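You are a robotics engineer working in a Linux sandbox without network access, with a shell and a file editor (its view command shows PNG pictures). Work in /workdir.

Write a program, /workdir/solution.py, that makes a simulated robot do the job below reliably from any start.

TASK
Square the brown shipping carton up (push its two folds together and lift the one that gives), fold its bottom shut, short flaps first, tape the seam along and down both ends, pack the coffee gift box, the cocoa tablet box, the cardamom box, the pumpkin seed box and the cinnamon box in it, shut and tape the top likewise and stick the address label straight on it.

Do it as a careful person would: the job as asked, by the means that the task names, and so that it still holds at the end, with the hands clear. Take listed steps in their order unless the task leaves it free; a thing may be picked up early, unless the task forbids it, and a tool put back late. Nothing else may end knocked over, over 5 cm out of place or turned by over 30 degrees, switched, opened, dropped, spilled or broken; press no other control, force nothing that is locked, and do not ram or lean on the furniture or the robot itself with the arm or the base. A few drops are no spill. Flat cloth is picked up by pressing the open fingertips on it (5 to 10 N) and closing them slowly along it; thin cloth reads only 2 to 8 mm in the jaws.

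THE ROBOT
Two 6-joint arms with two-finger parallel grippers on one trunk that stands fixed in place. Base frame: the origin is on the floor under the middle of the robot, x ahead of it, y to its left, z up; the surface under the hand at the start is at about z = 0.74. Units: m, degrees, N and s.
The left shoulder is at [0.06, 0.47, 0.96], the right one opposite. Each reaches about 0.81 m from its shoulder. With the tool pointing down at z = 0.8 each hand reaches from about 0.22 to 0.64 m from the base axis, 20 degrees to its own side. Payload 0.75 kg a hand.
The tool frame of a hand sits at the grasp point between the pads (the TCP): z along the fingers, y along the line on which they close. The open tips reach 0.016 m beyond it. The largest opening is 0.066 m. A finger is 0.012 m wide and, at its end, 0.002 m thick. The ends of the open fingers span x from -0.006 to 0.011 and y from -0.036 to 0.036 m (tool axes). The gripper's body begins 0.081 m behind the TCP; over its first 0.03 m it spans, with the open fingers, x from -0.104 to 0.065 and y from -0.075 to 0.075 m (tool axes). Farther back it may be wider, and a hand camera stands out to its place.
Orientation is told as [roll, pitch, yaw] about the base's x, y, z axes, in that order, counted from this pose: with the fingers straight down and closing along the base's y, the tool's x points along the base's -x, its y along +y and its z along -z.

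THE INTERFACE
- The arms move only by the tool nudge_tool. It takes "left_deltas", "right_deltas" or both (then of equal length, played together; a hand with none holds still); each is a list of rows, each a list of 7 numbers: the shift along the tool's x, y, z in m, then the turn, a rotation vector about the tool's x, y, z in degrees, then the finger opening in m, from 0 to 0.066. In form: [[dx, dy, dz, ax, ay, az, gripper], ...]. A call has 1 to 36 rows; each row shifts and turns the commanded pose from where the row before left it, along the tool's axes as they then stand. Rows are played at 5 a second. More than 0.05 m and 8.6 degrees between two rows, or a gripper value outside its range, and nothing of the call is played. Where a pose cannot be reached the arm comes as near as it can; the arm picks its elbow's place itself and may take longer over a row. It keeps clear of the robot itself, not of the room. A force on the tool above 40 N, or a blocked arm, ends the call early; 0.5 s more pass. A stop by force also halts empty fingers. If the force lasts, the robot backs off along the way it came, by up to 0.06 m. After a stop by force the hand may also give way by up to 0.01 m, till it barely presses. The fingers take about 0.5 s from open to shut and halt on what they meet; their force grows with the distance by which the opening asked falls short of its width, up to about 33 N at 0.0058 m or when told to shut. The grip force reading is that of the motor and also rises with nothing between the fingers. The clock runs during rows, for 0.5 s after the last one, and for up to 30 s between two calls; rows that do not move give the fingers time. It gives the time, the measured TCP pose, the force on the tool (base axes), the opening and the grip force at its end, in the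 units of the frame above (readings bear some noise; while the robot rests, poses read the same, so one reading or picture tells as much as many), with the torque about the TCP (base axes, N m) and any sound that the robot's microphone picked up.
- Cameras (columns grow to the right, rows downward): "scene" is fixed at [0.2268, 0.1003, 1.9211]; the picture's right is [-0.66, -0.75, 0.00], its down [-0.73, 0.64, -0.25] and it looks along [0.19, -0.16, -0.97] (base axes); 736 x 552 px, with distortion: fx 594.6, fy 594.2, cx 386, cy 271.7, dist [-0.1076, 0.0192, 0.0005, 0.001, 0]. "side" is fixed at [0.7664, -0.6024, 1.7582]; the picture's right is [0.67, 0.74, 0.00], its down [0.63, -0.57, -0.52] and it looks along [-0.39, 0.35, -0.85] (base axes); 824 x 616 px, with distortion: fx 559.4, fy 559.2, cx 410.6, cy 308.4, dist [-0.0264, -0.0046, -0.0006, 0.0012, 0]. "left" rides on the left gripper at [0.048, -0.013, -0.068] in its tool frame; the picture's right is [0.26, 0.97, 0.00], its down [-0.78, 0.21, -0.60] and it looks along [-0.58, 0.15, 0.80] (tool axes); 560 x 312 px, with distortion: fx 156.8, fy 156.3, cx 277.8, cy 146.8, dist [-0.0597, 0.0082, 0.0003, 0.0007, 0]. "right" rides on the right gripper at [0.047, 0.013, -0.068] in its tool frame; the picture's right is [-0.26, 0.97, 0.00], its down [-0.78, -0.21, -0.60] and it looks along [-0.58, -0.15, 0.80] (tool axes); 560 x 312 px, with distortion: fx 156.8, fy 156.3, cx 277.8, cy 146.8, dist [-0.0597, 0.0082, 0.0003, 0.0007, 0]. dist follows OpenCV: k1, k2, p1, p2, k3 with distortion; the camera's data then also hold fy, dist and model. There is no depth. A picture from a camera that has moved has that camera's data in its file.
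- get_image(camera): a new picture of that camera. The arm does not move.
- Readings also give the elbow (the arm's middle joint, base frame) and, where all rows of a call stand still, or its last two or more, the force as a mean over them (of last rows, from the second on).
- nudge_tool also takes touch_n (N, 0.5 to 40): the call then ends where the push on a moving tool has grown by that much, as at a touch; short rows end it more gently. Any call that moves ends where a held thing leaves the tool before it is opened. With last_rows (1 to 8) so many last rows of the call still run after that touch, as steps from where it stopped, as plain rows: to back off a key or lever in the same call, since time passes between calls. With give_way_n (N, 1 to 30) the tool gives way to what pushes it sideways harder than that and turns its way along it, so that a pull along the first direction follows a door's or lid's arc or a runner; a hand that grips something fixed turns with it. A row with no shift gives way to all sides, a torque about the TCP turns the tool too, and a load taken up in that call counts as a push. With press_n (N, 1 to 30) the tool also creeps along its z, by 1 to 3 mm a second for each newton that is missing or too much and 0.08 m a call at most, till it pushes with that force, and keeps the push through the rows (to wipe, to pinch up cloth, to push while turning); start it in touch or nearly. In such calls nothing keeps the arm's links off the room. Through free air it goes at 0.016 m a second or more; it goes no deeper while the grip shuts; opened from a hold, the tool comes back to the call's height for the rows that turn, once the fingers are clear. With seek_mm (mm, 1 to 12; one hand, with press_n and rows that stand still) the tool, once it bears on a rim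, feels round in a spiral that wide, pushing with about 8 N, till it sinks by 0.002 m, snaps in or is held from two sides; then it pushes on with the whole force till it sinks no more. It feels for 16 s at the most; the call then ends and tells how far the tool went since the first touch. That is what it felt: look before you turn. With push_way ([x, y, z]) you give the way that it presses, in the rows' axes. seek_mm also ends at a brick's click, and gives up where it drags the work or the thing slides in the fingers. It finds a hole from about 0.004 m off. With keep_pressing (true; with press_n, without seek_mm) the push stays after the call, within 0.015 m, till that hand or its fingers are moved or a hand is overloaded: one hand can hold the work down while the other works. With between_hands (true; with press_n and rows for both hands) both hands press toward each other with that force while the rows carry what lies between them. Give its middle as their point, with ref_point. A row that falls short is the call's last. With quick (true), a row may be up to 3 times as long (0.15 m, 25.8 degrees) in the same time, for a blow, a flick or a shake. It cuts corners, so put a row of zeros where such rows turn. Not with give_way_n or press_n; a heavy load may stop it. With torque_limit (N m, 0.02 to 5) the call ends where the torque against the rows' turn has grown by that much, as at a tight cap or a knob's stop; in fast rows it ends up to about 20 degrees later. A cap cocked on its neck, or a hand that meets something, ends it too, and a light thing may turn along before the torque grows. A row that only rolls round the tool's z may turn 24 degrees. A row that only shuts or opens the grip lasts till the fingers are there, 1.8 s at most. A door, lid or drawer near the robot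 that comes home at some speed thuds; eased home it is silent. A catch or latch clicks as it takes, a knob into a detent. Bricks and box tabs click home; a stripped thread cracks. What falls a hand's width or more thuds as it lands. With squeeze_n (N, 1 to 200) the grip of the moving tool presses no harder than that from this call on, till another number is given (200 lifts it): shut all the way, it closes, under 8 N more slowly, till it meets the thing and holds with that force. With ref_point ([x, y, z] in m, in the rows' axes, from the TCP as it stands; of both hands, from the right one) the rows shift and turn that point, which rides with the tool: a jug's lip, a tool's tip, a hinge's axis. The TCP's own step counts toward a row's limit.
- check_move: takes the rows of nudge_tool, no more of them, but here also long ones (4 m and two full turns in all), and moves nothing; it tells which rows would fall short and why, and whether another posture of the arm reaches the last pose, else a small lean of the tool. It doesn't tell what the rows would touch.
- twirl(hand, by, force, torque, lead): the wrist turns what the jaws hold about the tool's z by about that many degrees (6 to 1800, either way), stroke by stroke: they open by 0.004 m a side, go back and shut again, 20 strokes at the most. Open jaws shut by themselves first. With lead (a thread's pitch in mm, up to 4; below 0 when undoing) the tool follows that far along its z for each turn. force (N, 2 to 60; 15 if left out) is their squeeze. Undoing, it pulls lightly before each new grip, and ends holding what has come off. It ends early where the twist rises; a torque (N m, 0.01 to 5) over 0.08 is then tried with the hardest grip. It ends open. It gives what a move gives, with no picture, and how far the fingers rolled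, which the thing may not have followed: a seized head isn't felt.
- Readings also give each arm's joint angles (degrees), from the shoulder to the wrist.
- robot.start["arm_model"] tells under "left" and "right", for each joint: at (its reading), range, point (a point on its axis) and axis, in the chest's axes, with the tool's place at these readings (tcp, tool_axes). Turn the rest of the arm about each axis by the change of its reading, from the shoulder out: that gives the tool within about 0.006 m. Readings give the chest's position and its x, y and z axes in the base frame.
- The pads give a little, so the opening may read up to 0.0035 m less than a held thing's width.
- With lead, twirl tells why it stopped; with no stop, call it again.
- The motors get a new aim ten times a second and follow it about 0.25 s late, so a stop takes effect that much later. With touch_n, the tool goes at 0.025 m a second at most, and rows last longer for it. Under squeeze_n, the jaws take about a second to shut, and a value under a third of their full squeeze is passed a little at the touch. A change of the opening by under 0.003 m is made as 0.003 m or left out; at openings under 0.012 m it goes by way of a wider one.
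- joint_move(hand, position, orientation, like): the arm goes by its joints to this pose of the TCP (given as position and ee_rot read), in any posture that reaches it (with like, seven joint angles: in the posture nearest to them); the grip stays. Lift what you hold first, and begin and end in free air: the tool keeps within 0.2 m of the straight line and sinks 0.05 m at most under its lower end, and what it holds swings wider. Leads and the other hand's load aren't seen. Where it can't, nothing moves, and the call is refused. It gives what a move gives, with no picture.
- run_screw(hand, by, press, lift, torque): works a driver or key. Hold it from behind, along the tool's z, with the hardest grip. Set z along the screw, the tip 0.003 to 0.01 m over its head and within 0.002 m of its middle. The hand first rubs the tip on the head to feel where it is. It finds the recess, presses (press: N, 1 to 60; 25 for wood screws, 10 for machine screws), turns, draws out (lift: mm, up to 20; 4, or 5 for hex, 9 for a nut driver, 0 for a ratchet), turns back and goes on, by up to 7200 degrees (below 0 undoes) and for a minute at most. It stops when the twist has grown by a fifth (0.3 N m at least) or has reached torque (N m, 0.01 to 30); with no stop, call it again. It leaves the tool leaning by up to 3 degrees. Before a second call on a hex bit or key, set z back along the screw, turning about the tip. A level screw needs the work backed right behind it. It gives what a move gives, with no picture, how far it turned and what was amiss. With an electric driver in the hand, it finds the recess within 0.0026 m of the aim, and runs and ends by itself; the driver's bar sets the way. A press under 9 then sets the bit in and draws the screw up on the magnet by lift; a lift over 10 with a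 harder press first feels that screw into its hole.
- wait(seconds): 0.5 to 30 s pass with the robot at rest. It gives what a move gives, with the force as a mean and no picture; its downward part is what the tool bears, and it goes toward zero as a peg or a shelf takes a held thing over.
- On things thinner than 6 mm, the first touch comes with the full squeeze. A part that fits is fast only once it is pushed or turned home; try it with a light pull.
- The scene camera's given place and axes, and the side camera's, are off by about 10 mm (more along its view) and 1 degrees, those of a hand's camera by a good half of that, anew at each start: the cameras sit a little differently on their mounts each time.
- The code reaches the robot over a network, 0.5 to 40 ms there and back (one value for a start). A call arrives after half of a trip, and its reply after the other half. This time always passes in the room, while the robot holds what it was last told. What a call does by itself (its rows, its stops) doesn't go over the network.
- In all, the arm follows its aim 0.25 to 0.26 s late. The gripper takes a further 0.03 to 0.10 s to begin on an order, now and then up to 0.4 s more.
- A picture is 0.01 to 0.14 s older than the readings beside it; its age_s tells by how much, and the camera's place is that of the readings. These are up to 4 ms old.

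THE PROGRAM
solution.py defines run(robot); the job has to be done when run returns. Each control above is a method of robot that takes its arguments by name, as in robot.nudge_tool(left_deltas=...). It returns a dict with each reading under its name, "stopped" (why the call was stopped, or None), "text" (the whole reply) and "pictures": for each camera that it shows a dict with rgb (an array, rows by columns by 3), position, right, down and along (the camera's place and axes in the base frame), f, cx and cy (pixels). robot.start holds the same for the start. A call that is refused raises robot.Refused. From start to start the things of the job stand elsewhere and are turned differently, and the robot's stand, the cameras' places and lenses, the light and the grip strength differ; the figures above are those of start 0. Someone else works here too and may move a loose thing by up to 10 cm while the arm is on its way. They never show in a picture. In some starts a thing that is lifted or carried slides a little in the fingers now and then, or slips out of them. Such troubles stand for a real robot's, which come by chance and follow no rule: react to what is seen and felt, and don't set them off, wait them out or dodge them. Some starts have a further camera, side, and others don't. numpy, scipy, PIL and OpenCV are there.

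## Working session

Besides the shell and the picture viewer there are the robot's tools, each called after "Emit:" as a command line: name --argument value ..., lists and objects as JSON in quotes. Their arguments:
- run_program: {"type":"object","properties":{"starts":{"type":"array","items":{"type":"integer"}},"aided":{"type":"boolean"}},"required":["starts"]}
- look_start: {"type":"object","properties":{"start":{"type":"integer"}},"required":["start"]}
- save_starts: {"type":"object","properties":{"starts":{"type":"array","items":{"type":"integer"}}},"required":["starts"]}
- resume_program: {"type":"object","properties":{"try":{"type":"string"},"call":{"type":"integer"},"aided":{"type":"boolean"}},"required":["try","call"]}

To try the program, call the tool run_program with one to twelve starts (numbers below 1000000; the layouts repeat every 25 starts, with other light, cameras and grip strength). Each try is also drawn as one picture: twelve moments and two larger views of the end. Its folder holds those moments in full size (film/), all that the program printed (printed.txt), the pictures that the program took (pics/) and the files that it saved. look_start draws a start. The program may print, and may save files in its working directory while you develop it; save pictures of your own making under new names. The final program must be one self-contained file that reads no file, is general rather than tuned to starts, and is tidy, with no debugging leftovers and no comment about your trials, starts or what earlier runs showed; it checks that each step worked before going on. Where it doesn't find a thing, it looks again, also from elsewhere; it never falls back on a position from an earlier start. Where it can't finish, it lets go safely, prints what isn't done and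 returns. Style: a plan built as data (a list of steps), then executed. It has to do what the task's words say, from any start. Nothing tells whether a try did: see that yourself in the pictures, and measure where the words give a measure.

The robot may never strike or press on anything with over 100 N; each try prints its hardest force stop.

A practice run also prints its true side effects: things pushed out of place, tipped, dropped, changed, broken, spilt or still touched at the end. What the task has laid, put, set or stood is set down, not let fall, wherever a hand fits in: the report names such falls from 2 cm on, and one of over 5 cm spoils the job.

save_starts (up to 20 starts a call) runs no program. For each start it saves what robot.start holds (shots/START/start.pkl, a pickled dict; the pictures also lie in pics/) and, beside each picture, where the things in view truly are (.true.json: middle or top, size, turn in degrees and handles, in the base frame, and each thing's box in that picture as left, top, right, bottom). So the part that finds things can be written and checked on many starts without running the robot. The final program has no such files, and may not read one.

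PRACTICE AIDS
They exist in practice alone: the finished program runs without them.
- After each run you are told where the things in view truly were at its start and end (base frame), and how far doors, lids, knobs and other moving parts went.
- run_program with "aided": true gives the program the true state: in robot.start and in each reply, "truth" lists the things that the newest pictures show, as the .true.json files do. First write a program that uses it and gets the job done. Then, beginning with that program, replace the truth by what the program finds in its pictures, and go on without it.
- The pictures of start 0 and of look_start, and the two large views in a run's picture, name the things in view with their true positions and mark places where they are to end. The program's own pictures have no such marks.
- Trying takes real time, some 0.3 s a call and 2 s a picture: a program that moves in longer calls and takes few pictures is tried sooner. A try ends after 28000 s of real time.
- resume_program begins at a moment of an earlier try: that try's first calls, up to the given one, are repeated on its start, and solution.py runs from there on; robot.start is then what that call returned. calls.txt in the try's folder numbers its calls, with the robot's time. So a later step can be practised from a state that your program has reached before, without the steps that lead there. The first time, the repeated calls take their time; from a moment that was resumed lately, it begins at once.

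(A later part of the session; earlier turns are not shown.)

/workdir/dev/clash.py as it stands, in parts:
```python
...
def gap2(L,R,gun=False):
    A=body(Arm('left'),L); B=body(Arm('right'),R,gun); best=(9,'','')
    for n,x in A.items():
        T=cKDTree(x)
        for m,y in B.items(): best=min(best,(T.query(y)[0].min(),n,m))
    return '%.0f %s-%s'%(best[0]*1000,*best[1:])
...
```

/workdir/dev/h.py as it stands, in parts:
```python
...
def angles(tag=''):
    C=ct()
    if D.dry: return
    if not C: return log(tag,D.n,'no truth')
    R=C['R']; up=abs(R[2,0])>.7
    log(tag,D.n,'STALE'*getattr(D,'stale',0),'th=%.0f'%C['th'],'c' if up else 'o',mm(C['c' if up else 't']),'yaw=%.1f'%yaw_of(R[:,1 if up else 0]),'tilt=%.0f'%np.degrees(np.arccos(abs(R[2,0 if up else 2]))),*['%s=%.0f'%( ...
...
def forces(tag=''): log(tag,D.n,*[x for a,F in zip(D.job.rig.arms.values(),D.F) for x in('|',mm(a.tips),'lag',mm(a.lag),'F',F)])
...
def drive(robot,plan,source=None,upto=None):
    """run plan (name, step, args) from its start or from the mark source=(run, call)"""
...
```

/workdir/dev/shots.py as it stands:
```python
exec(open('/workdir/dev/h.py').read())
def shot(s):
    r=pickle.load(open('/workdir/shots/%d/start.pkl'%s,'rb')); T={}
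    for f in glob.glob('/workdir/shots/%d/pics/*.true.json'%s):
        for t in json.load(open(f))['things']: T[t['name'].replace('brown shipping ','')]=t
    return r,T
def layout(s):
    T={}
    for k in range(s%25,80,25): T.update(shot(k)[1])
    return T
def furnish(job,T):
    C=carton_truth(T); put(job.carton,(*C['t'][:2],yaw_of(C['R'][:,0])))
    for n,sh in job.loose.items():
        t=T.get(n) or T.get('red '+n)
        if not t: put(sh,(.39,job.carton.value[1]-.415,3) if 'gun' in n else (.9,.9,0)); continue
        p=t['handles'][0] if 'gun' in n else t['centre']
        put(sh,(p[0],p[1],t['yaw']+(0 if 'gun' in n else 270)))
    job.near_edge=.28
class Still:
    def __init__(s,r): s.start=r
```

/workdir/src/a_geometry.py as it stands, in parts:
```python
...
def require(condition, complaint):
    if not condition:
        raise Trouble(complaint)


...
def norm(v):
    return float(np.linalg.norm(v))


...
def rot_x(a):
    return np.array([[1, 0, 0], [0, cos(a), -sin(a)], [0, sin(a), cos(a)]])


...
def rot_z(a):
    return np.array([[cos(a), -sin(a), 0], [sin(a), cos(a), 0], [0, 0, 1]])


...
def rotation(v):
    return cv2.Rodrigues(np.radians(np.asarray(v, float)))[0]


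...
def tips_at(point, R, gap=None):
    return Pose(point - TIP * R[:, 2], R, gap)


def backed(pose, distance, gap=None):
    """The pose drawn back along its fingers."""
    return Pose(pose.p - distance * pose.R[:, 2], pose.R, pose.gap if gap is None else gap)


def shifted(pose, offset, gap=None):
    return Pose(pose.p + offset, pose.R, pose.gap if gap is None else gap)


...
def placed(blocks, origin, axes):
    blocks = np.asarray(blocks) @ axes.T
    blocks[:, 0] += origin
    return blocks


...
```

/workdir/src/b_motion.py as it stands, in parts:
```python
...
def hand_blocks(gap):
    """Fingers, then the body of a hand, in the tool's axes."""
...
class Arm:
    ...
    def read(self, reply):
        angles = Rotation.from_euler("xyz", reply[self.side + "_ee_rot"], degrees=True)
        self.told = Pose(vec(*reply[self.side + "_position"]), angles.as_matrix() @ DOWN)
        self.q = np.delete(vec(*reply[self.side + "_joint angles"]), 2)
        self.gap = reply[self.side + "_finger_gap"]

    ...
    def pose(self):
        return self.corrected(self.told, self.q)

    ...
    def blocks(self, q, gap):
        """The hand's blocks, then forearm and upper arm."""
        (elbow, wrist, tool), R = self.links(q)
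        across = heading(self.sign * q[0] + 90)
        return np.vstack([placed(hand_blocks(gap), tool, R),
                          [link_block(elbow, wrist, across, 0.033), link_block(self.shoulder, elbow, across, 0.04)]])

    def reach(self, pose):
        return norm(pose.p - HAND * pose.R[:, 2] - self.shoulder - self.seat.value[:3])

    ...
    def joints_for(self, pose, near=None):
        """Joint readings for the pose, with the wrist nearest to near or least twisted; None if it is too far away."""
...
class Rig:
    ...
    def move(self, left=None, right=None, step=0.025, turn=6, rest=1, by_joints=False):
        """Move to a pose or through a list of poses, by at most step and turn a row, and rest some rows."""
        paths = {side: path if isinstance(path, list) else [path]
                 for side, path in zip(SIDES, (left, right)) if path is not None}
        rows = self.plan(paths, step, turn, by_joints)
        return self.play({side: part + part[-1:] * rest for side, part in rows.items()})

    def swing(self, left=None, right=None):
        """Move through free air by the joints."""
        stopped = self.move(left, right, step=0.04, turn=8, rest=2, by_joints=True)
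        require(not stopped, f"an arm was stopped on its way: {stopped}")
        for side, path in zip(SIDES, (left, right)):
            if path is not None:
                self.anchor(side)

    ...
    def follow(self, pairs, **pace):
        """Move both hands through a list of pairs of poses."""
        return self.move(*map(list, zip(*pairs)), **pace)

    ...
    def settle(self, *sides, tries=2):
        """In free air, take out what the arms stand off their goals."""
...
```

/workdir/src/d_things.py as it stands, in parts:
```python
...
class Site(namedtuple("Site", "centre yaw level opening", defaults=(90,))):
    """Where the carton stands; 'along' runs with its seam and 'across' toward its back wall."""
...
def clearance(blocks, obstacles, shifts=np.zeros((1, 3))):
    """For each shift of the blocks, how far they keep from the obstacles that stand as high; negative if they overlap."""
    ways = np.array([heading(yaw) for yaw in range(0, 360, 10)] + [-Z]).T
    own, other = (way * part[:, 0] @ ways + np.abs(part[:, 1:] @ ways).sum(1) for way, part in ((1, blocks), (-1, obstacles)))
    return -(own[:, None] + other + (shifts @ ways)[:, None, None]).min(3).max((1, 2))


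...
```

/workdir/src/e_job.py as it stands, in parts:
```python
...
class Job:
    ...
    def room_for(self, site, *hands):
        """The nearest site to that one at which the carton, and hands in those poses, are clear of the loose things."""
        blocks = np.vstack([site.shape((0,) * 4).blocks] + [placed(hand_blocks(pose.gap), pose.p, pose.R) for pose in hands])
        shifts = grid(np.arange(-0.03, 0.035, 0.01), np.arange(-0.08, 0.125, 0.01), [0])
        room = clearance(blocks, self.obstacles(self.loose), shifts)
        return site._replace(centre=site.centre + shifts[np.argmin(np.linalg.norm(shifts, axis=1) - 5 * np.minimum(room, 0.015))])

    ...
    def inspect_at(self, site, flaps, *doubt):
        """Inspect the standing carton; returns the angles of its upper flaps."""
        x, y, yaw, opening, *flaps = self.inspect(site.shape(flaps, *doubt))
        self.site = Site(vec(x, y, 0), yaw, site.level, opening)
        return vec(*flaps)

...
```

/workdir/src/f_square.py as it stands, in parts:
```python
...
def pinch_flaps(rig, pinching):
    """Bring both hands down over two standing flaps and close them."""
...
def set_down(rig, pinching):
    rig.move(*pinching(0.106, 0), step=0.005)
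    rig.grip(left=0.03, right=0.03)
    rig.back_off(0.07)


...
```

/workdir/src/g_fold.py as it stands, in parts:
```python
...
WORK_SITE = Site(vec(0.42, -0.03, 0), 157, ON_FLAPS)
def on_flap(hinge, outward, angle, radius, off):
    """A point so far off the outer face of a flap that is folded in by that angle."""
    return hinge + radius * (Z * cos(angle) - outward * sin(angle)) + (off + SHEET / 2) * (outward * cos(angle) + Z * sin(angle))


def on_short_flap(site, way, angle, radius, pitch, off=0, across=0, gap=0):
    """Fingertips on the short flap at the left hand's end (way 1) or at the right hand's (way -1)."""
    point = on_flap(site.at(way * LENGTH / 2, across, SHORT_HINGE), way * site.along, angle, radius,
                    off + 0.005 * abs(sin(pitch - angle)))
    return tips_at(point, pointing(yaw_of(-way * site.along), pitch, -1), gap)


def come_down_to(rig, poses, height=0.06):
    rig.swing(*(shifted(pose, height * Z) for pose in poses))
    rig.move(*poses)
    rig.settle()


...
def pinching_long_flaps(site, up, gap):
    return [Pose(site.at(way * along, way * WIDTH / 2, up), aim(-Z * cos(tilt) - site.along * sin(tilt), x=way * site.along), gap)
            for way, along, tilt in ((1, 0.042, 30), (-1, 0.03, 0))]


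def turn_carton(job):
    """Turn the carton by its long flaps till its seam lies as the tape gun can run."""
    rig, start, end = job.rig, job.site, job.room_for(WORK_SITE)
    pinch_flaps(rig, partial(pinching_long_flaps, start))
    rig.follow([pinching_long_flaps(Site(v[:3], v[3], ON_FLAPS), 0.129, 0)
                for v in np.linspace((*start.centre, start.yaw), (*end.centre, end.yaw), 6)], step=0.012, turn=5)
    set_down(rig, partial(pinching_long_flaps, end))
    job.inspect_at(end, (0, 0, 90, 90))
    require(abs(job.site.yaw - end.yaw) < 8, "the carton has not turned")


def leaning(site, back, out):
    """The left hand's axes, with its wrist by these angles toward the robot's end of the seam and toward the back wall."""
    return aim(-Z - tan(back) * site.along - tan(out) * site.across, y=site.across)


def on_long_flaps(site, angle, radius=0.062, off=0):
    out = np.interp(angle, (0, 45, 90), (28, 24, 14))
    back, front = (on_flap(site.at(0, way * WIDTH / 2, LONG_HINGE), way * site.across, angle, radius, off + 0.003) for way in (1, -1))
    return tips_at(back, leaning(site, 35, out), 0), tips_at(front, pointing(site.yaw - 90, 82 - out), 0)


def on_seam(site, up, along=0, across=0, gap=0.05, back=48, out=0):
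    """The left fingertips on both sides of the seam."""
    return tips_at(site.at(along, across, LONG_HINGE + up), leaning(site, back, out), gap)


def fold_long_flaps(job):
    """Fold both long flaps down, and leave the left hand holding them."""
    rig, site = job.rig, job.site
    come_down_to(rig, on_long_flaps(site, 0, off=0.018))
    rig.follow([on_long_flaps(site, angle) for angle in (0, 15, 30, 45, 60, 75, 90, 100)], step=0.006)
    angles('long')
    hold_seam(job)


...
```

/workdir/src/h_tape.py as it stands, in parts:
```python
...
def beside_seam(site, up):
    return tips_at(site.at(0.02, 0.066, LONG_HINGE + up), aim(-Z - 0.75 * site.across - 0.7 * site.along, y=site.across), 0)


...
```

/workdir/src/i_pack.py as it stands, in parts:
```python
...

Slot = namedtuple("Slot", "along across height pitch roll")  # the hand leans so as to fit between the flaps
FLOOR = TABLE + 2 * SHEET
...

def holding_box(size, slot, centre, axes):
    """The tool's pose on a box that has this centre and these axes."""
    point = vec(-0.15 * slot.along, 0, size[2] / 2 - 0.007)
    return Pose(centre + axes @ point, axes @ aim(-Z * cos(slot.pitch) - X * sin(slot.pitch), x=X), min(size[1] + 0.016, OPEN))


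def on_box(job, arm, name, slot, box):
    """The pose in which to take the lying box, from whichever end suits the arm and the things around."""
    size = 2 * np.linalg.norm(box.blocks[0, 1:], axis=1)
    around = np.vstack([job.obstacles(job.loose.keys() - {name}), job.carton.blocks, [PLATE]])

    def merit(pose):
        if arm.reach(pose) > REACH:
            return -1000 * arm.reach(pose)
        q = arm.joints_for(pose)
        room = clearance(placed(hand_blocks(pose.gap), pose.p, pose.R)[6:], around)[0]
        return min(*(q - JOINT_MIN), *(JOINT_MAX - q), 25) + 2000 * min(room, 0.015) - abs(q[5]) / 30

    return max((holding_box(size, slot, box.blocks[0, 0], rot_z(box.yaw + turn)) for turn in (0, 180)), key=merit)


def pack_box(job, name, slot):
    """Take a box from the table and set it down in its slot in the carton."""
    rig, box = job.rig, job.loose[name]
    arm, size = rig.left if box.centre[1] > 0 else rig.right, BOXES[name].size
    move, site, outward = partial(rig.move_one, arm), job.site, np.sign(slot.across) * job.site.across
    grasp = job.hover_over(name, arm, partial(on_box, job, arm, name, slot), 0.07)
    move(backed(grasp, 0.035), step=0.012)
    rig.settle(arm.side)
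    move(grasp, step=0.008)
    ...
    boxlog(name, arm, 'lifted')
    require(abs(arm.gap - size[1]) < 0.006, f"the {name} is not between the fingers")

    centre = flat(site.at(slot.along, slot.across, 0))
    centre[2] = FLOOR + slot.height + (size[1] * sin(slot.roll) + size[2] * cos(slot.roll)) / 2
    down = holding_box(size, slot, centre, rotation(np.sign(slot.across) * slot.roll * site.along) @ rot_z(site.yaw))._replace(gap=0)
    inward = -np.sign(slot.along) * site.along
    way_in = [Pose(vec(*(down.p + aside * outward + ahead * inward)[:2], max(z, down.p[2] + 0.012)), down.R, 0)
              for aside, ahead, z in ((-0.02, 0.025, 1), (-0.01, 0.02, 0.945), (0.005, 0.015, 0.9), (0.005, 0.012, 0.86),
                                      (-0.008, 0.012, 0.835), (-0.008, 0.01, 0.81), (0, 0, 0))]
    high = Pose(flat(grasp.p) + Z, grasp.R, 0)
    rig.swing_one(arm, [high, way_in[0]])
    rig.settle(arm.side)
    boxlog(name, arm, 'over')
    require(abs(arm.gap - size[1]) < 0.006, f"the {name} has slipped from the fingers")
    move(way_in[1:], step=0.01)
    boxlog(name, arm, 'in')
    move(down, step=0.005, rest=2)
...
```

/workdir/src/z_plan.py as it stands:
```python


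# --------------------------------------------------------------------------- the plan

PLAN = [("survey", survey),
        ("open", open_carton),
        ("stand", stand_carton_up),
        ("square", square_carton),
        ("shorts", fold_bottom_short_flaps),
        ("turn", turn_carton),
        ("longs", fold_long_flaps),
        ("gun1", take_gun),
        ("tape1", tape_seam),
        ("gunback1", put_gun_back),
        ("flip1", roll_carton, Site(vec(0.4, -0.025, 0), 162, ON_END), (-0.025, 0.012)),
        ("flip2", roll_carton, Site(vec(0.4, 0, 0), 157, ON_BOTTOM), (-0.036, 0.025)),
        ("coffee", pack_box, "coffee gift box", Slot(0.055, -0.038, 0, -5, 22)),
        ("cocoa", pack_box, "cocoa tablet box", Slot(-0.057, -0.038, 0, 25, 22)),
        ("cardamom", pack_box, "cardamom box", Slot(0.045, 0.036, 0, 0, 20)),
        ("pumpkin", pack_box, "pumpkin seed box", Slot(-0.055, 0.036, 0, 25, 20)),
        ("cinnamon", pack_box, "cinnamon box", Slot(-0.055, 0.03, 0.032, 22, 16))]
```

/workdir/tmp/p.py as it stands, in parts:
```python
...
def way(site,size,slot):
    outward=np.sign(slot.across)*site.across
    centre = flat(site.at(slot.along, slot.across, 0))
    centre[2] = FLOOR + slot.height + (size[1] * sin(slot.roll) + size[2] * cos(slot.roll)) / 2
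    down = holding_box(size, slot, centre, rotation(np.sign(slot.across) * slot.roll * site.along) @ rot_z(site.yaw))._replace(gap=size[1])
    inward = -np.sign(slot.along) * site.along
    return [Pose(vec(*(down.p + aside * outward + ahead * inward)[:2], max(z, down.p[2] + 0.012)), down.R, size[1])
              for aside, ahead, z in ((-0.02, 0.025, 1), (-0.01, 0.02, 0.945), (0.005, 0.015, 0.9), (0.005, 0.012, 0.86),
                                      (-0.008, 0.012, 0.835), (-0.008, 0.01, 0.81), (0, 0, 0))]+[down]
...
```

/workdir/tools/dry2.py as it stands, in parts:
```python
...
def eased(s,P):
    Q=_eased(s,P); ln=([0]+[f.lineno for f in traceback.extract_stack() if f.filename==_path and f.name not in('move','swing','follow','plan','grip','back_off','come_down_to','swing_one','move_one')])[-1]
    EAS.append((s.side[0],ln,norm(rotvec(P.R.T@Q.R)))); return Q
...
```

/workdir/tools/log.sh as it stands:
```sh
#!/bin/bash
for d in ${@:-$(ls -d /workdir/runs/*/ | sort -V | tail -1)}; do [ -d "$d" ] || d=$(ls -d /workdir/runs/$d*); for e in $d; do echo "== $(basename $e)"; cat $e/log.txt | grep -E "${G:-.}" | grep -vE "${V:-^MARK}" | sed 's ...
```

```bash
cd /workdir; sed -i 's/rotation(np.sign(slot.across) \* slot.roll/rotation(-np.sign(slot.across) * slot.roll/' src/i_pack.py tmp/p.py; python tmp/p.py
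```

```text
coffee z axis [ 0.09 -0.37 -0.92]
   z1.000 reach 0.591 ease 7
   z0.945 reach 0.573 ease 2
   z0.900 reach 0.563 ease 0 finger a-2..56 n-71..34
   z0.860 reach 0.553 ease 0 finger a-1..59 n-72..43 rail a1..53 n-14..72 d405 a-86..-66 n16..17 cam a58..93 n-9..-8
   z0.835 reach 0.544 ease 0 finger a-1..59 n-59..56 rail a1..53 n-55..85 d405 a-88..-14 n-14..40 cam a56..93 n-24..14 motor a-21..56 n-14..44
   z0.810 reach 0.540 ease 0 finger a1..61 n-59..56 rail a3..55 n-65..85 d405 a-88..-12 n-14..49 cam a58..95 n-24..14 motor a-21..58 n-14..54
   z0.800 reach 0.535 ease 0 finger a11..71 n-67..48 rail a13..65 n-73..77 d405 a-78..-2 n-22..41 cam a68..105 n-32..6 motor a-12..68 n-22..50
   z0.788 reach 0.534 ease 0 finger a11..71 n-67..48 rail a13..65 n-73..77 d405 a-78..-2 n-22..41 cam a68..105 n-32..6 motor a-13..68 n-22..55
cocoa z axis [-0.42 -0.34 -0.84]
   z1.000 reach 0.542 ease 0
   z0.945 reach 0.532 ease 0
   z0.900 reach 0.533 ease 0 finger a-42..23 n-75..32 rail a14..23 n44..56
   z0.860 reach 0.528 ease 0 finger a-45..24 n-76..42 rail a-25..31 n-53..71 cam a22..65 n-52..-10 motor a4..38 n-15..20
   z0.835 reach 0.519 ease 0 finger a-45..24 n-63..55 rail a-25..31 n-72..84 d405 a-50..-26 n14..39 cam a22..65 n-39..3 motor a-35..47 n-22..43
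   z0.810 reach 0.520 ease 0 finger a-47..22 n-63..55 rail a-27..29 n-72..84 d405 a-99..-18 n-8..49 cam a20..63 n-39..3 motor a-37..60 n-22..53
   z0.796 reach 0.532 ease 0 finger a-57..12 n-71..47 rail a-37..19 n-80..76 d405 a-109..-23 n-16..47 cam a10..53 n-47..-5 motor a-47..59 n-30..52
   z0.784 reach 0.532 ease 0 finger a-57..12 n-71..47 rail a-37..19 n-80..76 d405 a-109..-23 n-16..51 cam a10..53 n-47..-5 motor a-47..64 n-30..56
cardamom z axis [-0.    0.34 -0.94]
   z1.000 reach 0.641 ease 22
   z0.945 reach 0.614 ease 14
   z0.900 reach 0.591 ease 7 finger a4..57 n-23..73
   z0.860 reach 0.581 ease 4 finger a2..62 n-34..73 rail a8..59 n-63..9 cam a62..98 n-16..18
   z0.835 reach 0.585 ease 6 finger a3..63 n-46..61 rail a9..61 n-77..75 d405 a-77..-4 n-27..-3 cam a64..101 n-31..6 motor a-9..67 n-32..13
   z0.810 reach 0.582 ease 5 finger a4..64 n-46..60 rail a10..61 n-78..74 d405 a-77..-2 n-37..18 cam a64..101 n-32..5 motor a-9..68 n-41..22
   z0.788 reach 0.568 ease 1 finger a10..68 n-41..65 rail a14..65 n-73..77 d405 a-73..0 n-37..22 cam a69..105 n-28..9 motor a-5..70 n-45..25
   z0.776 reach 0.568 ease 1 finger a10..68 n-41..65 rail a14..65 n-73..77 d405 a-74..0 n-37..22 cam a69..104 n-28..8 motor a-6..70 n-49..25
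pumpkin z axis [-0.42  0.31 -0.85]
   z1.000 reach 0.562 ease 0
   z0.945 reach 0.554 ease 0
   z0.900 reach 0.558 ease 0 finger a-40..25 n-29..74 rail a25..25 n-54..-54
   z0.860 reach 0.552 ease 0 finger a-43..25 n-39..75 rail a-23..33 n-68..54 cam a24..66 n11..52 motor a15..40 n-18..6
   z0.835 reach 0.536 ease 0 finger a-43..25 n-52..62 rail a-23..33 n-82..74 d405 a-48..-30 n-36..-11 cam a24..66 n-2..39 motor a-33..49 n-40..24
   z0.810 reach 0.535 ease 0 finger a-45..23 n-52..62 rail a-25..31 n-82..74 d405 a-98..-17 n-45..10 cam a22..64 n-2..39 motor a-35..62 n-49..24
   z0.791 reach 0.544 ease 0 finger a-55..13 n-44..70 rail a-35..21 n-74..82 d405 a-108..-22 n-44..18 cam a12..54 n6..47 motor a-45..61 n-48..32
   z0.779 reach 0.544 ease 0 finger a-55..13 n-44..70 rail a-35..21 n-74..82 d405 a-108..-22 n-47..18 cam a12..54 n6..47 motor a-45..66 n-52..32
cinnamon z axis [-0.37  0.26 -0.89]
   z1.000 reach 0.571 ease 2
   z0.945 reach 0.563 ease 0
   z0.900 reach 0.567 ease 0 finger a-41..19 n-26..66
   z0.860 reach 0.560 ease 0 finger a-44..22 n-36..69 rail a-28..29 n-66..54 cam a21..63 n12..49 motor a21..31 n-16..-5
   z0.835 reach 0.545 ease 0 finger a-44..22 n-49..56 rail a-28..29 n-82..74 d405 a-45..-35 n-32..-20 cam a21..63 n-2..36 motor a-39..39 n-36..24
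   z0.817 reach 0.543 ease 0 finger a-46..20 n-49..56 rail a-30..27 n-82..74 d405 a-95..-28 n-38..13 cam a19..61 n-2..36 motor a-41..46 n-42..24
   z0.817 reach 0.553 ease 0 finger a-56..10 n-41..64 rail a-40..17 n-74..82 d405 a-105..-38 n-30..21 cam a9..51 n6..44 motor a-51..36 n-34..32
   z0.805 reach 0.552 ease 0 finger a-56..10 n-41..64 rail a-40..17 n-74..82 d405 a-115..-34 n-33..21 cam a9..51 n6..44 motor a-51..40 n-37..32
```

```bash
cd /workdir; python - <<'EOF'
p='/workdir/src/i_pack.py'; s=open(p).read()
a=s.index('    def merit(pose):'); b=s.index('    return max((holding_box')
s=s[:a]+'''    def merit(pose):
        q = np.array([arm.joints_for(arm.eased(backed(pose, height))) for height in (0, 0.07)])
        freedom = min((q - JOINT_MIN).min(), (JOINT_MAX - q).min(), q[:, 4].min(), 25) - abs(q[0, 5]) / 30
        room = clearance(placed(hand_blocks(pose.gap), pose.p, pose.R)[6:], around)[0]
        return freedom + 2000 * min(room, 0.015) - 1000 * max(arm.reach(pose) - REACH, 0)

'''+s[b:]
s=s.replace('''def pack_box(job, name, slot):''','''def pack_box(job, name, slot):''')
open(p,'w').write(s)
p='/workdir/src/g_fold.py'; s=open(p).read()
a=s.index('def turn_carton'); b=s.index('def leaning')
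s=s[:a]+'''def move_carton(job, site, flaps):
    """Carry the carton by its long flaps to the site, unless it stands there."""
    rig, start, end = job.rig, job.site, job.room_for(site)
    if norm(end.centre - start.centre) < 0.012 and abs(end.yaw - start.yaw) < 4:
        return
    pinch_flaps(rig, partial(pinching_long_flaps, start))
    rig.follow([pinching_long_flaps(Site(v[:3], v[3], site.level), 0.129, 0)
                for v in np.linspace((*start.centre, start.yaw), (*end.centre, end.yaw), 6)], step=0.012, turn=5)
    set_down(rig, partial(pinching_long_flaps, end))
    job.inspect_at(end, flaps)
    require(abs(job.site.yaw - end.yaw) < 8, "the carton has not turned")


'''+s[b:]
open(p,'w').write(s)
p='/workdir/src/z_plan.py'; s=open(p).read()
s=s.replace('("turn", turn_carton)','("turn", move_carton, WORK_SITE, (0, 0, 90, 90))')
s=s.replace('''        ("coffee",''','''        ("topack", move_carton, Site(vec(0.4, 0, 0), 157, ON_BOTTOM), (0,) * 4),
        ("coffee",''')
open(p,'w').write(s)
EOF
python tools/dry2.py topack,coffee,cocoa,cardamom,pumpkin,cinnamon 2>&1 | tail -60
cat > solution.py <<'EOF'
exec(open('/workdir/dev/h.py').read())
def run(robot):
    drive(robot,PLAN[12:],('073_start4',202))
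EOF
```

```text
10 cocoa the left arm cannot reach [0.39 0.3  0.88] [1431, 962]
12 pumpkin the right arm cannot reach [ 0.38 -0.38  0.87] [1431, 962]
13 pumpkin the right arm cannot follow the way to [ 0.41 -0.53  0.82] [1436, 435]
16 cocoa the left arm cannot reach [0.38 0.37 0.88] [1431, 962]
17 pumpkin the right arm cannot reach [ 0.39 -0.45  0.87] [1431, 962]
coffee   l obst       7 start 15 1434 tip-cocoa0 | move(grasp, step=0.008)
cocoa    l1418 ease   -38 start 13 1418 | q = np.array([arm.joints_for(arm.eased(backed(pose, height))) for heig
cocoa    l speed    -52 start  2 1432 | move(backed(grasp, 0.035), step=0.012)
cocoa    l962 q5      9 start  2 962 | move([backed(aimed, 0.12), backed(aimed, height)])
cocoa    l1432 q5     3 start  2 1432 | move(backed(grasp, 0.035), step=0.012)
cocoa    l1434 q5     3 start  2 1434 | move(grasp, step=0.008)
cocoa    l1435 q5     7 start 19 1435 | rig.grip(**{arm.side: 0})
cocoa    l1436 q5     2 start  2 1436 | move(shifted(grasp, 0.05 * Z, 0), step=0.012)
cocoa    l limit      1 start  9 1434 q6 | move(grasp, step=0.008)
cocoa    l obst      -2 start 21 1434 finger-addre0 | move(grasp, step=0.008)
cardamom l1448 ease   -25 start  7 1448 | rig.swing_one(arm, [high, way_in[0]])
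cardamom l1452 ease   -17 start  7 1452 | move(way_in[1:], step=0.01)
cardamom l1458 ease   -25 start  7 1458 | move([pose._replace(gap=grasp.gap) for pose in way_in[::-1]], step=0.0
cardamom l1462 ease   -15 start  7 1462 | rig.swing_one(arm, [high, PARKED])
cardamom l obst       4 start  7 1434 finger-addre0 | move(grasp, step=0.008)
pumpkin  r1432 q5     8 start  1 1432 | move(backed(grasp, 0.035), step=0.012)
pumpkin  r1434 q5     4 start  1 1434 | move(grasp, step=0.008)
pumpkin  r1435 q5     4 start  1 1435 | rig.grip(**{arm.side: 0})
pumpkin  r1436 q5     6 start  1 1436 | move(shifted(grasp, 0.05 * Z, 0), step=0.012)
pumpkin  r limit      0 start 23 1434 q6 | move(grasp, step=0.008)
cinnamon r1418 ease   -35 start  8 1418 | q = np.array([arm.joints_for(arm.eased(backed(pose, height))) for heig
cinnamon r1448 ease   -15 start  2 1448 | rig.swing_one(arm, [high, way_in[0]])
cinnamon r1462 ease   -15 start  2 1462 | rig.swing_one(arm, [high, PARKED])
cinnamon r speed    -49 start  4 1436 | move(shifted(grasp, 0.05 * Z, 0), step=0.012)
cinnamon r1432 q5     6 start  4 1432 | move(backed(grasp, 0.035), step=0.012)
cinnamon r1434 q5     2 start  4 1434 | move(grasp, step=0.008)
cinnamon r1435 q5     3 start  4 1435 | rig.grip(**{arm.side: 0})
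cinnamon r1436 q5     3 start  4 1436 | move(shifted(grasp, 0.05 * Z, 0), step=0.012)
cinnamon r obst       7 start  2 1434 cam-tape 2 | move(grasp, step=0.008)
```

```bash
cd /workdir; python - <<'EOF'
p='/workdir/src/i_pack.py'; s=open(p).read()
s=s.replace('"along across height pitch roll")','"along across height roll pitches")')
s=s.replace('''def holding_box(size, slot, centre, axes):
    """The tool's pose on a box that has this centre and these axes."""
    point = vec(-0.15 * slot.along, 0, size[2] / 2 - 0.007)
    return Pose(centre + axes @ point, axes @ aim(-Z * cos(slot.pitch) - X * sin(slot.pitch), x=X), min(size[1] + 0.016, OPEN))
''','''def holding_box(size, slot, pitch, centre, axes):
    """The tool's pose on a box with this centre and these axes; a negative pitch leans as a positive, the hand turned round."""
    fingers = aim(-Z * cos(pitch) - X * sin(abs(pitch)), x=X if pitch >= 0 else -X)
    return Pose(centre + axes @ vec(-0.15 * slot.along, 0, size[2] / 2 - 0.007), axes @ fingers, min(size[1] + 0.016, OPEN))
''')
s=s.replace('''    return max((holding_box(size, slot, box.blocks[0, 0], rot_z(box.yaw + turn)) for turn in (0, 180)), key=merit)''',
'''    return max((holding_box(size, slot, pitch, box.blocks[0, 0], rot_z(box.yaw + turn))
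                for pitch in slot.pitches for turn in (0, 180)), key=merit)''')
s=s.replace('''    down = holding_box(size, slot, centre, rotation(-np.sign(slot.across) * slot.roll * site.along) @ rot_z(site.yaw))._replace(gap=0)
''','''    pitch = min(slot.pitches, key=lambda pitch: abs(sin(pitch) + grasp.R[2, 0]))
    down = holding_box(size, slot, pitch, centre, rot_z(site.yaw) @ rot_x(-np.sign(slot.across) * slot.roll))._replace(gap=0)
''')
open(p,'w').write(s)
p='/workdir/src/z_plan.py'; s=open(p).read()
a=s.index('        ("coffee",')
s=s[:a]+'''        ("coffee", pack_box, "coffee gift box", Slot(0.054, -0.038, 0, 22, (0,))),
        ("cocoa", pack_box, "cocoa tablet box", Slot(-0.057, -0.038, 0, 22, (23, -17))),
        ("cardamom", pack_box, "cardamom box", Slot(0.045, 0.036, 0, 20, (6,))),
        ("pumpkin", pack_box, "pumpkin seed box", Slot(-0.052, 0.036, 0, 20, (23, -20))),
        ("cinnamon", pack_box, "cinnamon box", Slot(-0.052, 0.03, 0.032, 16, (21, -20)))]
'''
open(p,'w').write(s)
EOF
python tools/dry2.py topack,coffee,cocoa,cardamom,pumpkin,cinnamon 2>&1 | tail -60
```

```text
coffee   l1450 ease   -11 start  8 1450 | rig.swing_one(arm, [high, way_in[0]])
coffee   l1464 ease   -11 start  8 1464 | rig.swing_one(arm, [high, PARKED])
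coffee   l obst       8 start 15 1435 tip-cocoa0 | move(grasp, step=0.008)
cocoa    l1418 ease   -36 start 13 1418 | q = np.array([arm.joints_for(arm.eased(backed(pose, height))) for heig
cocoa    l obst      -2 start 21 1435 finger-addre0 | move(grasp, step=0.008)
cardamom l1450 ease   -20 start  7 1450 | rig.swing_one(arm, [high, way_in[0]])
cardamom l1454 ease   -13 start  7 1454 | move(way_in[1:], step=0.01)
cardamom l1460 ease   -20 start  7 1460 | move([pose._replace(gap=grasp.gap) for pose in way_in[::-1]], step=0.0
cardamom l1464 ease   -17 start  7 1464 | rig.swing_one(arm, [high, PARKED])
cardamom l obst       7 start  7 1435 finger-addre0 | move(grasp, step=0.008)
pumpkin  r obst       9 start 13 1435 finger-tape 1 | move(grasp, step=0.008)
cinnamon r1418 ease   -34 start  8 1418 | q = np.array([arm.joints_for(arm.eased(backed(pose, height))) for heig
cinnamon r1450 ease   -16 start  2 1450 | rig.swing_one(arm, [high, way_in[0]])
cinnamon r1464 ease   -16 start  2 1464 | rig.swing_one(arm, [high, PARKED])
cinnamon r obst      -2 start 17 1435 finger-tape 1 | move(grasp, step=0.008)
```

Emit:
resume_program --try "073_start4" --call 202 --aided true

```text
start 4: the program ran to its end; ended at 666 s after 85 calls; force stops 0; side effects: none; picture: runs/074_start4/film.png
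truly, at the start (base frame, m): coffee gift box middle [0.336, 0.305, 0.76], turned -80.0 degrees; brown shipping carton inside top [0.326, 0.098, 0.828], turned -66.0 degrees; cocoa tablet box middle [0.325, 0.413, 0.758], turned -176.0 degrees; cardamom box middle [0.34, 0.523, 0.755], turned 69.0 degrees; pumpkin seed box middle [0.53, -0.422, 0.756], turned -112.0 degrees; cinnamon box middle [0.395, -0.424, 0.754], turned -87.0 degrees; address label middle [0.6, 0.354, 0.815], turned -110.0 degrees; brown shipping carton left top flap middle [0.435, 0.185, 0.749], turned to 0.0 degrees (shut 90.0, open 0.0); brown shipping carton left wall middle [0.353, 0.148, 0.749], turned to 2.0 degrees (shut 90.0, open 0.0); brown shipping carton front top flap middle [0.453, 0.154, 0.742], turned to 0.0 degrees (shut 90.0, open 0.0); brown shipping carton left bottom flap middle [0.271, 0.112, 0.749], turned to 0.0 degrees (shut 90.0, open 0.0); brown shipping carton back bottom flap middle [0.35, -0.077, 0.752], turned to 0.0 degrees (shut 90.0, open 0.0); brown shipping carton right bottom flap middle [0.367, -0.108, 0.745], turned to -0.0 degrees (shut 90.0, open 0.0); brown shipping carton front bottom flap middle [0.281, 0.078, 0.742], turned to 0.0 degrees (shut 90.0, open 0.0); brown shipping carton back wall middle [0.436, -0.039, 0.752], turned to 178.0 degrees (shut 90.0, open 0.0); label feeder middle [0.624, 0.345, 0.777], turned -110.0 degrees
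truly, at the end (base frame, m): brown shipping carton middle [0.359, -0.093, 0.792], turned 157.0 degrees; coffee gift box middle [0.329, -0.036, 0.767], turned -112.0 degrees; brown shipping carton inside top [0.392, -0.013, 0.748], turned 157.0 degrees; cocoa tablet box middle [0.422, -0.075, 0.765], turned 62.0 degrees; cardamom box middle [0.371, 0.04, 0.762], turned 68.0 degrees; pumpkin seed box middle [0.463, 0.004, 0.763], turned -112.0 degrees; cinnamon box middle [0.457, -0.008, 0.793], turned 69.0 degrees; address label middle [0.6, 0.354, 0.815], turned -110.0 degrees
truly, parts that move: brown shipping carton left top flap turns from 90 (shut) to 0 (open) degrees: 0 at the start, 0 to 1.2 on the way, 1.2 at the end; brown shipping carton left wall turns from 90 (shut) to 0 (open) degrees: 2 at the start, 2 to 92 on the way, 92 at the end; brown shipping carton front top flap turns from 90 (shut) to 0 (open) degrees: 0 at the start, -0.5 to 1.9 on the way, 0.7 at the end; brown shipping carton left bottom flap turns from 90 (shut) to 0 (open) degrees: 0 at the start, 0 to 92 on the way, 89.9 at the end; brown shipping carton back bottom flap turns from 90 (shut) to 0 (open) degrees: 0 at the start, 0 to 90.3 on the way, 90.1 at the end; brown shipping carton right bottom flap turns from 90 (shut) to 0 (open) degrees: -0 at the start, -0 to 92.2 on the way, 89.9 at the end; brown shipping carton front bottom flap turns from 90 (shut) to 0 (open) degrees: 0 at the start, 0 to 90.3 on the way, 90.2 at the end; brown shipping carton back wall turns from 90 (shut) to 0 (open) degrees: 178 at the start, 88 to 178 on the way, 88 at the end
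```

```bash
cd /workdir; tools/log.sh
```

```text
== 074_start4
done 0s 202 th=92 c [395 -8 792] yaw=-21.8 lag [-2 1 -2] [-1 1 0]
 over 205 coff [337 307] 10 err [0 1] -0.5 match 0.60
 coff lifted 211 hand [7 -1 12] tilt 0 lag [1 0 -1] gap 0.0521
 coff over 213 hand [7 -2 10] tilt 23 at [27 -19 245] yaw 0 lag [-1 0 1] gap 0.0521
 coff in 214 hand [6 -2 11] tilt 22 at [49 -40 43] yaw 0 slid [-3 1] lag [-4 -1 0] gap 0.0521
 coff down 215 hand [7 -2 11] tilt 22 at [50 -41 31] yaw 0 slid [-3 1] lag [-3 -1 -1] gap 0.0521
 coff open 216 hand [7 -3 21] tilt 0 at [50 -45 20] yaw 2 slid [-3 1] lag [-3 -1 -2] gap 0.066
 coff out 217 hand [40 60 222] tilt 0 at [50 -45 20] yaw 1 slid [-3 1] lag [-4 1 -4] gap 0.066
 seen 219 [393 -6] [158 88 0 0 0 0] err [-2 2] yaw 0.0 th -3.8 match 0.80
done 1s 219 th=92 c [395 -8 792] yaw=-21.8 lag [1 -3 2] [-2 0 5]
 over 222 coco [325 412] 94 err [0 -2] -0.2 match 0.58
 coco lifted 226 hand [7 1 14] tilt 0 lag [1 -1 -1] gap 0.0515
 coco over 229 hand [5 2 21] tilt 22 at [-32 -22 230] yaw 1 lag [1 0 -6] gap 0.0515
 coco in 230 hand [0 3 20] tilt 32 at [-54 -41 43] yaw 0 slid [-2 -1] lag [-1 1 11] gap 0.0515
 coco down 231 hand [1 3 20] tilt 30 at [-58 -46 41] yaw -1 slid [-8 -4] lag [-3 -4 20] gap 0.0515
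 coco open 232 hand [0 2 29] tilt 0 at [-56 -47 18] yaw -8 slid [-8 -4] lag [1 -2 6] gap 0.066
 coco out 233 hand [-30 -53 227] tilt 0 at [-56 -47 18] yaw -8 slid [-8 -4] lag [2 -1 -5] gap 0.066
 seen 235 [396 -10] [158 87 0 0 0 0] err [-2 2] yaw 0.3 th -4.6 match 0.83
done 0s 235 th=92 c [398 -13 792] yaw=-22.4 lag [1 0 2] [-2 0 7]
 over 239 card [338 524] 159 err [-1 -1] -0.0 match 0.75
 card lifted 243 hand [6 0 9] tilt 2 lag [-2 0 0] gap 0.044
 card over 246 hand [6 1 8] tilt 21 at [20 19 243] yaw -1 lag [1 1 -1] gap 0.044
 card in 247 hand [6 1 7] tilt 20 at [41 33 41] yaw 1 slid [-3 -1] lag [-1 -1 6] gap 0.044
 card down 248 hand [7 0 6] tilt 20 at [42 33 30] yaw -0 slid [-3 -1] lag [-1 -1 7] gap 0.044
 card open 249 hand [8 -1 21] tilt 0 at [42 37 15] yaw 1 slid [-3 -1] lag [-1 -1 7] gap 0.062
 card out 250 hand [117 -26 212] tilt 0 at [42 37 15] yaw 1 slid [-3 -1] lag [-1 1 3] gap 0.062
 seen 252 [396 -11] [158 87 0 0 0 0] err [-2 2] yaw 0.2 th -4.6 match 0.81
done 1s 252 th=92 c [398 -13 792] yaw=-22.4 lag [0 -1 2] [-3 0 7]
 over 256 pump [534 -419] -21 err [-2 0] 0.3 match 0.50
 pump lifted 262 hand [-4 0 14] tilt 1 lag [1 0 -4] gap 0.0471
 pump over 265 hand [-1 0 15] tilt 20 at [-27 18 237] yaw 1 lag [-1 -1 -3] gap 0.0471
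 pump in 266 hand [-1 1 16] tilt 20 at [-56 39 32] yaw -0 slid [-3 -1] lag [-3 -2 1] gap 0.0471
 pump down 267 hand [-1 2 16] tilt 21 at [-58 41 25] yaw 1 slid [-3 -1] lag [-5 0 6] gap 0.0471
 pump open 268 hand [2 1 25] tilt 0 at [-58 45 16] yaw 1 slid [-3 -1] lag [-4 0 7] gap 0.0639
 pump out 269 hand [56 -47 222] tilt 0 at [-58 45 16] yaw 1 slid [-3 -1] lag [-2 0 -8] gap 0.0639
 seen 271 [396 -11] [157 87 0 0 0 0] err [-2 2] yaw -0.1 th -4.6 match 0.80
done 0s 271 STALE th=92 c [399 -13 792] yaw=-22.5 bb=90 lag [-2 -3 1] [2 3 3]
 over 274 cinn [401 -421] 3 err [0 1] -0.2 match 0.74
 cinn lifted 278 hand [5 -1 8] tilt 1 lag [2 -1 -4] gap 0.0381
 cinn over 281 hand [8 0 8] tilt 16 at [-30 10 243] yaw -0 lag [0 -1 -5] gap 0.0381
 cinn in 282 hand [8 -1 9] tilt 16 at [-55 31 68] yaw -0 slid [-3 -1] lag [1 -3 3] gap 0.0381
 cinn down 283 hand [8 -2 9] tilt 17 at [-57 33 57] yaw -0 slid [-3 -1] lag [0 -1 5] gap 0.0381
 cinn open 284 hand [6 1 20] tilt 0 at [-57 33 46] yaw -0 slid [-3 -1] lag [0 -1 4] gap 0.0561
 cinn out 285 hand [-31 30 199] tilt 0 at [-57 32 46] yaw 2 slid [-3 -1] lag [0 -2 -8] gap 0.0561
 seen 287 [396 -11] [157 87 0 0 0 0] err [-2 2] yaw -0.0 th -4.6 match 0.80
done 0s 287 STALE th=92 c [399 -13 792] yaw=-22.5 bb=90 lag [-2 -3 2] [0 2 2]
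```

```bash
cd /workdir; python - <<'EOF'
p='/workdir/src/i_pack.py'; s=open(p).read()
s=s.replace('''((-0.02, 0.025, 1), (-0.01, 0.02, 0.945), (0.005, 0.015, 0.9), (0.005, 0.012, 0.86),
                                      (-0.008, 0.012, 0.835), (-0.008, 0.01, 0.81), (0, 0, 0))]''','''((-0.02, 0.025, 1), (-0.01, 0.02, 0.945), (0.005, 0.015, 0.9), (0.005, 0.012, 0.86),
                                      (-0.008, 0.006, 0.835), (-0.006, 0, 0.815), (0, 0, 0))]''')
s+='''

def fold_top_short_flaps(job):
    """Fold both short flaps in, wedge them with the right hand, and trap them under the back flap with the left."""
    rig, site = job.rig, job.site
    upright = aim(site.across * sin(8) - Z * cos(8), x=-site.across)

    def folded(angle, off=0):
        far = on_flap(site.at(-LENGTH / 2, 0.02, SHORT_HINGE), -site.along, angle, 0.06, off)
        return (on_short_flap(site, 1, angle, np.interp(angle, (30, 90), (0.06, 0.042)), 60, off),
                tips_at(far + OPEN / 2 * site.along, upright, OPEN))

    def wedge(along, across, up, gap=OPEN):
        return tips_at(site.at(along, across, SHORT_HINGE + up), upright, gap)

    def trapping(angle, off=0):
        return shifted(on_long_flaps(site, angle, off=off)[0], 0.05 * site.along)

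    come_down_to(rig, folded(0, 0.02))
    rig.follow([folded(angle) for angle in (0, 15, 30, 45, 60, 75, 90, 105)], step=0.006)
    angles('both')
    rig.move(folded(116)[0], [wedge(-0.015, 0.01, -0.022), wedge(0, 0, -0.026)], step=0.005)
    angles('wedge')
    forces('wedge')
    rig.move(left=[folded(90)[0], backed(folded(90)[0], 0.04), shifted(backed(folded(90)[0], 0.04), 0.09 * Z)], step=0.012)
    angles('left out')
    rig.move(left=[shifted(trapping(0, 0.02), 0.06 * Z), trapping(0, 0.02)], step=0.015)
    rig.move(left=[trapping(angle) for angle in (0, 15, 30, 42)], step=0.006)
    angles('trap')
    rig.move(right=[wedge(0, -0.008, 0), wedge(0, -0.008, 0.1)], step=0.008)
    angles('right out')
'''
open(p,'w').write(s)
p='/workdir/src/g_fold.py'; s=open(p).read()
s=s.replace('''def fold_long_flaps(job):
    """Fold both long flaps down, and leave the left hand holding them."""
    rig, site = job.rig, job.site
    come_down_to(rig, on_long_flaps(site, 0, off=0.018))
    rig.follow([on_long_flaps(site, angle) for angle in (0, 15, 30, 45, 60, 75, 90, 100)], step=0.006)
''','''def fold_long_flaps(job, held=0):
    """Fold both long flaps down, and leave the left hand holding them; it may hold the back one at some angle already."""
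    rig, site = job.rig, job.site
    back, front = on_long_flaps(site, 0, off=0.018)
    come_down_to(rig, (None if held else back, front))
    rig.follow([(on_long_flaps(site, max(angle, held))[0], on_long_flaps(site, angle)[1])
                for angle in (0, 15, 30, 45, 60, 75, 90, 100)], step=0.006)
''')
s=s.replace('''    rig.swing(*(shifted(pose, height * Z) for pose in poses))
    rig.move(*poses)
    rig.settle()
''','''    rig.swing(*(pose and shifted(pose, height * Z) for pose in poses))
    rig.move(*poses)
    rig.settle(*(side for side, pose in zip(SIDES, poses) if pose))
''')
open(p,'w').write(s)
p='/workdir/src/z_plan.py'; s=open(p).read()
s=s.replace('Slot(0.054, -0.038, 0, 22, (0,))','Slot(-0.056, -0.038, 0, 22, (23, -17))').replace('Slot(-0.057, -0.038, 0, 22, (23, -17))','Slot(0.056, -0.038, 0, 22, (0,))')
s=s.replace('''(21, -20)))]''','''(21, -20))),
        ("towork", move_carton, WORK_SITE._replace(level=ON_BOTTOM), (0,) * 4),
        ("shorts2", fold_top_short_flaps),
        ("longs2", fold_long_flaps, 42),
        ("gun2", take_gun),
        ("tape2", tape_seam),
        ("gunback2", put_gun_back)]''')
open(p,'w').write(s)
EOF
python tools/dry2.py coffee,cocoa,towork,shorts2,longs2,gun2,tape2,gunback2 4 5 7 11 12 20 23 24 2>&1 | tail -60
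```

```text
coffee   l obst       6 start  5 1437 finger-addre0 | move(grasp, step=0.008)
shorts2  r1486 ease   -26 start 11 1486 | come_down_to(rig, folded(0, 0.02))
shorts2  r1487 ease   -19 start 11 1487 | rig.follow([folded(angle) for angle in (0, 15, 30, 45, 60, 75, 90, 105
shorts2  hands        2 start 12 1497 | rig.move(right=[wedge(0, -0.008, 0), wedge(0, -0.008, 0.1)], step=0.00
longs2   hands        2 start 11 1214 | rig.follow([(on_long_flaps(site, max(angle, held))[0], on_long_flaps(s
gun2     r limit      1 start 23 1276 q6 | rig.move(right=rising, step=0.012, turn=4)
tape2    l speed    -69 start  4 1335 | rig.move(left=[on_seam(site, 0.04, 0.02, 0.066, 0, 45, 30), beside_sea
tape2    l1335 q5     3 start 11 1335 | rig.move(left=[on_seam(site, 0.04, 0.02, 0.066, 0, 45, 30), beside_sea
gunback2 r speed    -24 start  4 1356 | rig.move(right=[with_roller_at(vec(0.48, -0.4, 1), 165, 75), shifted(r
gunback2 r limit      1 start 23 1359 q6 | rig.move(right=rising[::-1] + [shifted(job.gun_pose, 0.002 * Z, 0)], s
```

```bash
cd /workdir; cat > tmp/p.py <<'EOF'
exec(open('/workdir/dev/h.py').read())
L,R=Arm('left'),Arm('right')
for lev in (ON_FLAPS,ON_BOTTOM):
  for c in ((.42,-.03),(.42,.01),(.44,-.03)):
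    site=Site(vec(*c,0),157,lev); print(lev,c)
    for n,P in (('long0',on_long_flaps(site,0)[0]),('long100',on_long_flaps(site,100)[0]),('s1',on_seam(site,-.015,.02,.02,0,40,14)),('seam',on_seam(site,-.027)),('up',on_seam(site,.04,.02)),('mid',on_seam(site,.04,.02,.066,0,45,30)),('bes up',beside_seam(site,.04)),('bes',beside_seam(site,-.019))):
        print('  ',n,L.joints_for(L.eased(P)).round().astype(int),'%.2f'%L.reach(P),end='')
    print()
site=Site(vec(.42,-.03,0),157,ON_BOTTOM)
upright = aim(site.across * sin(8) - Z * cos(8), x=-site.across)
for up in (-.026,0,.03,.06,.1):
  for al,b in ((.05,35),(.07,35),(.07,45)):
    back=on_flap(site.at(al,WIDTH/2,LONG_HINGE),site.across,42,.062,.003)
    print(up,al,b,gap2(tips_at(back,leaning(site,b,24),0),R.eased(tips_at(site.at(0,-.008,SHORT_HINGE+up),upright,OPEN))),end=' | ')
  print()
for a in (60,90,100): print(gap2(*[x.eased(y) for x,y in zip((L,R),on_long_flaps(site,a))]))
EOF
python tmp/p.py
```

```text
0.876 (0.42, -0.03)
   long0 [42 18 87 20 37  0] 0.48   long100 [ 55  28  81 -13  35  37] 0.50   s1 [ 58  25  91 -27  27  51] 0.47   seam [ 64  34  82 -54  37  78] 0.49   up [ 66  26  82 -47  44  70] 0.50   mid [ 48  14 101  13  16   5] 0.43   bes up [ 42  17  94  39  32 -18] 0.45   bes [ 42  22  99  51  25 -32] 0.44
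0.876 (0.42, 0.01)
   long0 [38 13 94 25 36 -8] 0.45   long100 [ 52  23  91 -11  31  33] 0.47   s1 [ 55  20 100 -27  23  50] 0.43   seam [ 62  28  93 -59  33  83] 0.46   up [ 64  19  92 -50  39  72] 0.46   mid [ 44   9 108  26  15 -10] 0.40   bes up [ 38  13 101  44  33 -26] 0.43   bes [ 38  18 106  58  27 -41] 0.41
0.876 (0.44, -0.03)
   long0 [40 20 83 21 39 -2] 0.49   long100 [ 53  31  77 -11  36  33] 0.51   s1 [ 56  27  87 -24  27  46] 0.48   seam [ 62  35  79 -52  36  74] 0.50   up [ 64  28  79 -45  43  66] 0.50   mid [46 17 97 17 18  0] 0.44   bes up [ 41  20  90  39  34 -18] 0.47   bes [ 41  25  95  50  27 -31] 0.45
0.7927500000000001 (0.42, -0.03)
   long0 [ 42  23  95  30  24 -12] 0.45   long100 [ 55  36  86 -19  23  43] 0.48   s1 [ 58  34  94 -45  17  71] 0.45   seam [ 64  42  85 -68  32  95] 0.49   up [ 66  33  88 -59  36  85] 0.48   mid [ 48  23 106  61   4 -44] 0.41   bes up [ 42  25 100  58  23 -40] 0.43   bes [ 42  32 102  79  20 -62] 0.43
0.7927500000000001 (0.42, 0.01)
   long0 [ 38  19 102  38  24 -22] 0.43   long100 [ 52  30  96 -18  18  41] 0.45   s1 [ 55  29 104 -54  13  78] 0.42   seam [ 62  37  95 -77  29 104] 0.45   up [ 64  27  98 -65  32  91] 0.44   mid [ 44  18 113 -84  -7  99] 0.38   bes up [ 38  21 107  65  25 -50] 0.41   bes [ 38  28 109  86  22 -72] 0.40
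0.7927500000000001 (0.44, -0.03)
   long0 [ 40  26  91  30  27 -13] 0.47   long100 [ 53  38  83 -15  24  38] 0.49   s1 [ 56  35  91 -39  17  63] 0.46   seam [ 62  44  82 -66  31  91] 0.50   up [ 64  34  85 -57  35  82] 0.48   mid [ 46  25 103  55   6 -39] 0.42   bes up [ 41  27  96  56  25 -38] 0.45   bes [ 41  34  98  74  21 -57] 0.44
-0.026 0.05 35 31 finger-d405 | -0.026 0.07 35 36 tip-finger | -0.026 0.07 45 36 tip-finger | 
0 0.05 35 23 d405-d405 | 0 0.07 35 34 d405-d405 | 0 0.07 45 36 tip-finger | 
0.03 0.05 35 6 d405-d405 | 0.03 0.07 35 17 d405-d405 | 0.03 0.07 45 41 finger-finger | 
0.06 0.05 35 2 d405-d405 | 0.06 0.07 35 17 d405-d405 | 0.06 0.07 45 42 d405-d405 | 
0.1 0.05 35 8 d405-d405 | 0.1 0.07 35 25 d405-d405 | 0.1 0.07 45 47 d405-d405 | 
35 d405-d405
3 d405-d405
3 d405-d405
```

```bash
cd /workdir; python - <<'EOF'
p='/workdir/src/h_tape.py'; s=open(p).read()
s=s.replace("on_seam(site, 0.04, 0.02, 0.066, 0, 45, 30)","on_seam(site, 0.04, 0.03, 0.066, 0, 32, 20)")
open(p,'w').write(s)
p='/workdir/src/i_pack.py'; s=open(p).read()
s=s.replace('''        return shifted(on_long_flaps(site, angle, off=off)[0], 0.05 * site.along)
''','''        return tips_at(on_flap(site.at(0.065, WIDTH / 2, LONG_HINGE), site.across, angle, 0.062, off + 0.003), leaning(site, 40, 18), 0)
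''')
open(p,'w').write(s)
EOF
python tools/dry2.py tape1,towork,shorts2,longs2,gun2,tape2 4 5 7 11 12 20 23 24 2>&1 | tail -60
cat > solution.py <<'EOF'
exec(open('/workdir/dev/h.py').read())
def run(robot):
    drive(robot,PLAN[18:],('074_start4',287),'longs2')
EOF
```

```text
tape1    l speed    -17 start 11 1335 | rig.move(left=[on_seam(site, 0.04, 0.03, 0.066, 0, 32, 20), beside_sea
shorts2  r1486 ease   -26 start 11 1486 | come_down_to(rig, folded(0, 0.02))
shorts2  r1487 ease   -19 start 11 1487 | rig.follow([folded(angle) for angle in (0, 15, 30, 45, 60, 75, 90, 105
shorts2  l1494 q5    10 start 11 1494 | rig.move(left=[shifted(trapping(0, 0.02), 0.06 * Z), trapping(0, 0.02)
shorts2  l1495 q5    10 start 11 1495 | rig.move(left=[trapping(angle) for angle in (0, 15, 30, 42)], step=0.0
shorts2  hands        3 start 12 1489 | rig.move(folded(116)[0], [wedge(-0.015, 0.01, -0.022), wedge(0, 0, -0.
longs2   l1214 q5    12 start 11 1214 | rig.follow([(on_long_flaps(site, max(angle, held))[0], on_long_flaps(s
longs2   hands        1 start 11 1223 | rig.move(on_seam(site, -0.015, 0.02, 0.02, 0, 40, 14), aside, step=0.0
gun2     r limit      1 start 23 1276 q6 | rig.move(right=rising, step=0.012, turn=4)
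tape2    l speed    -28 start 11 1335 | rig.move(left=[on_seam(site, 0.04, 0.03, 0.066, 0, 32, 20), beside_sea
```

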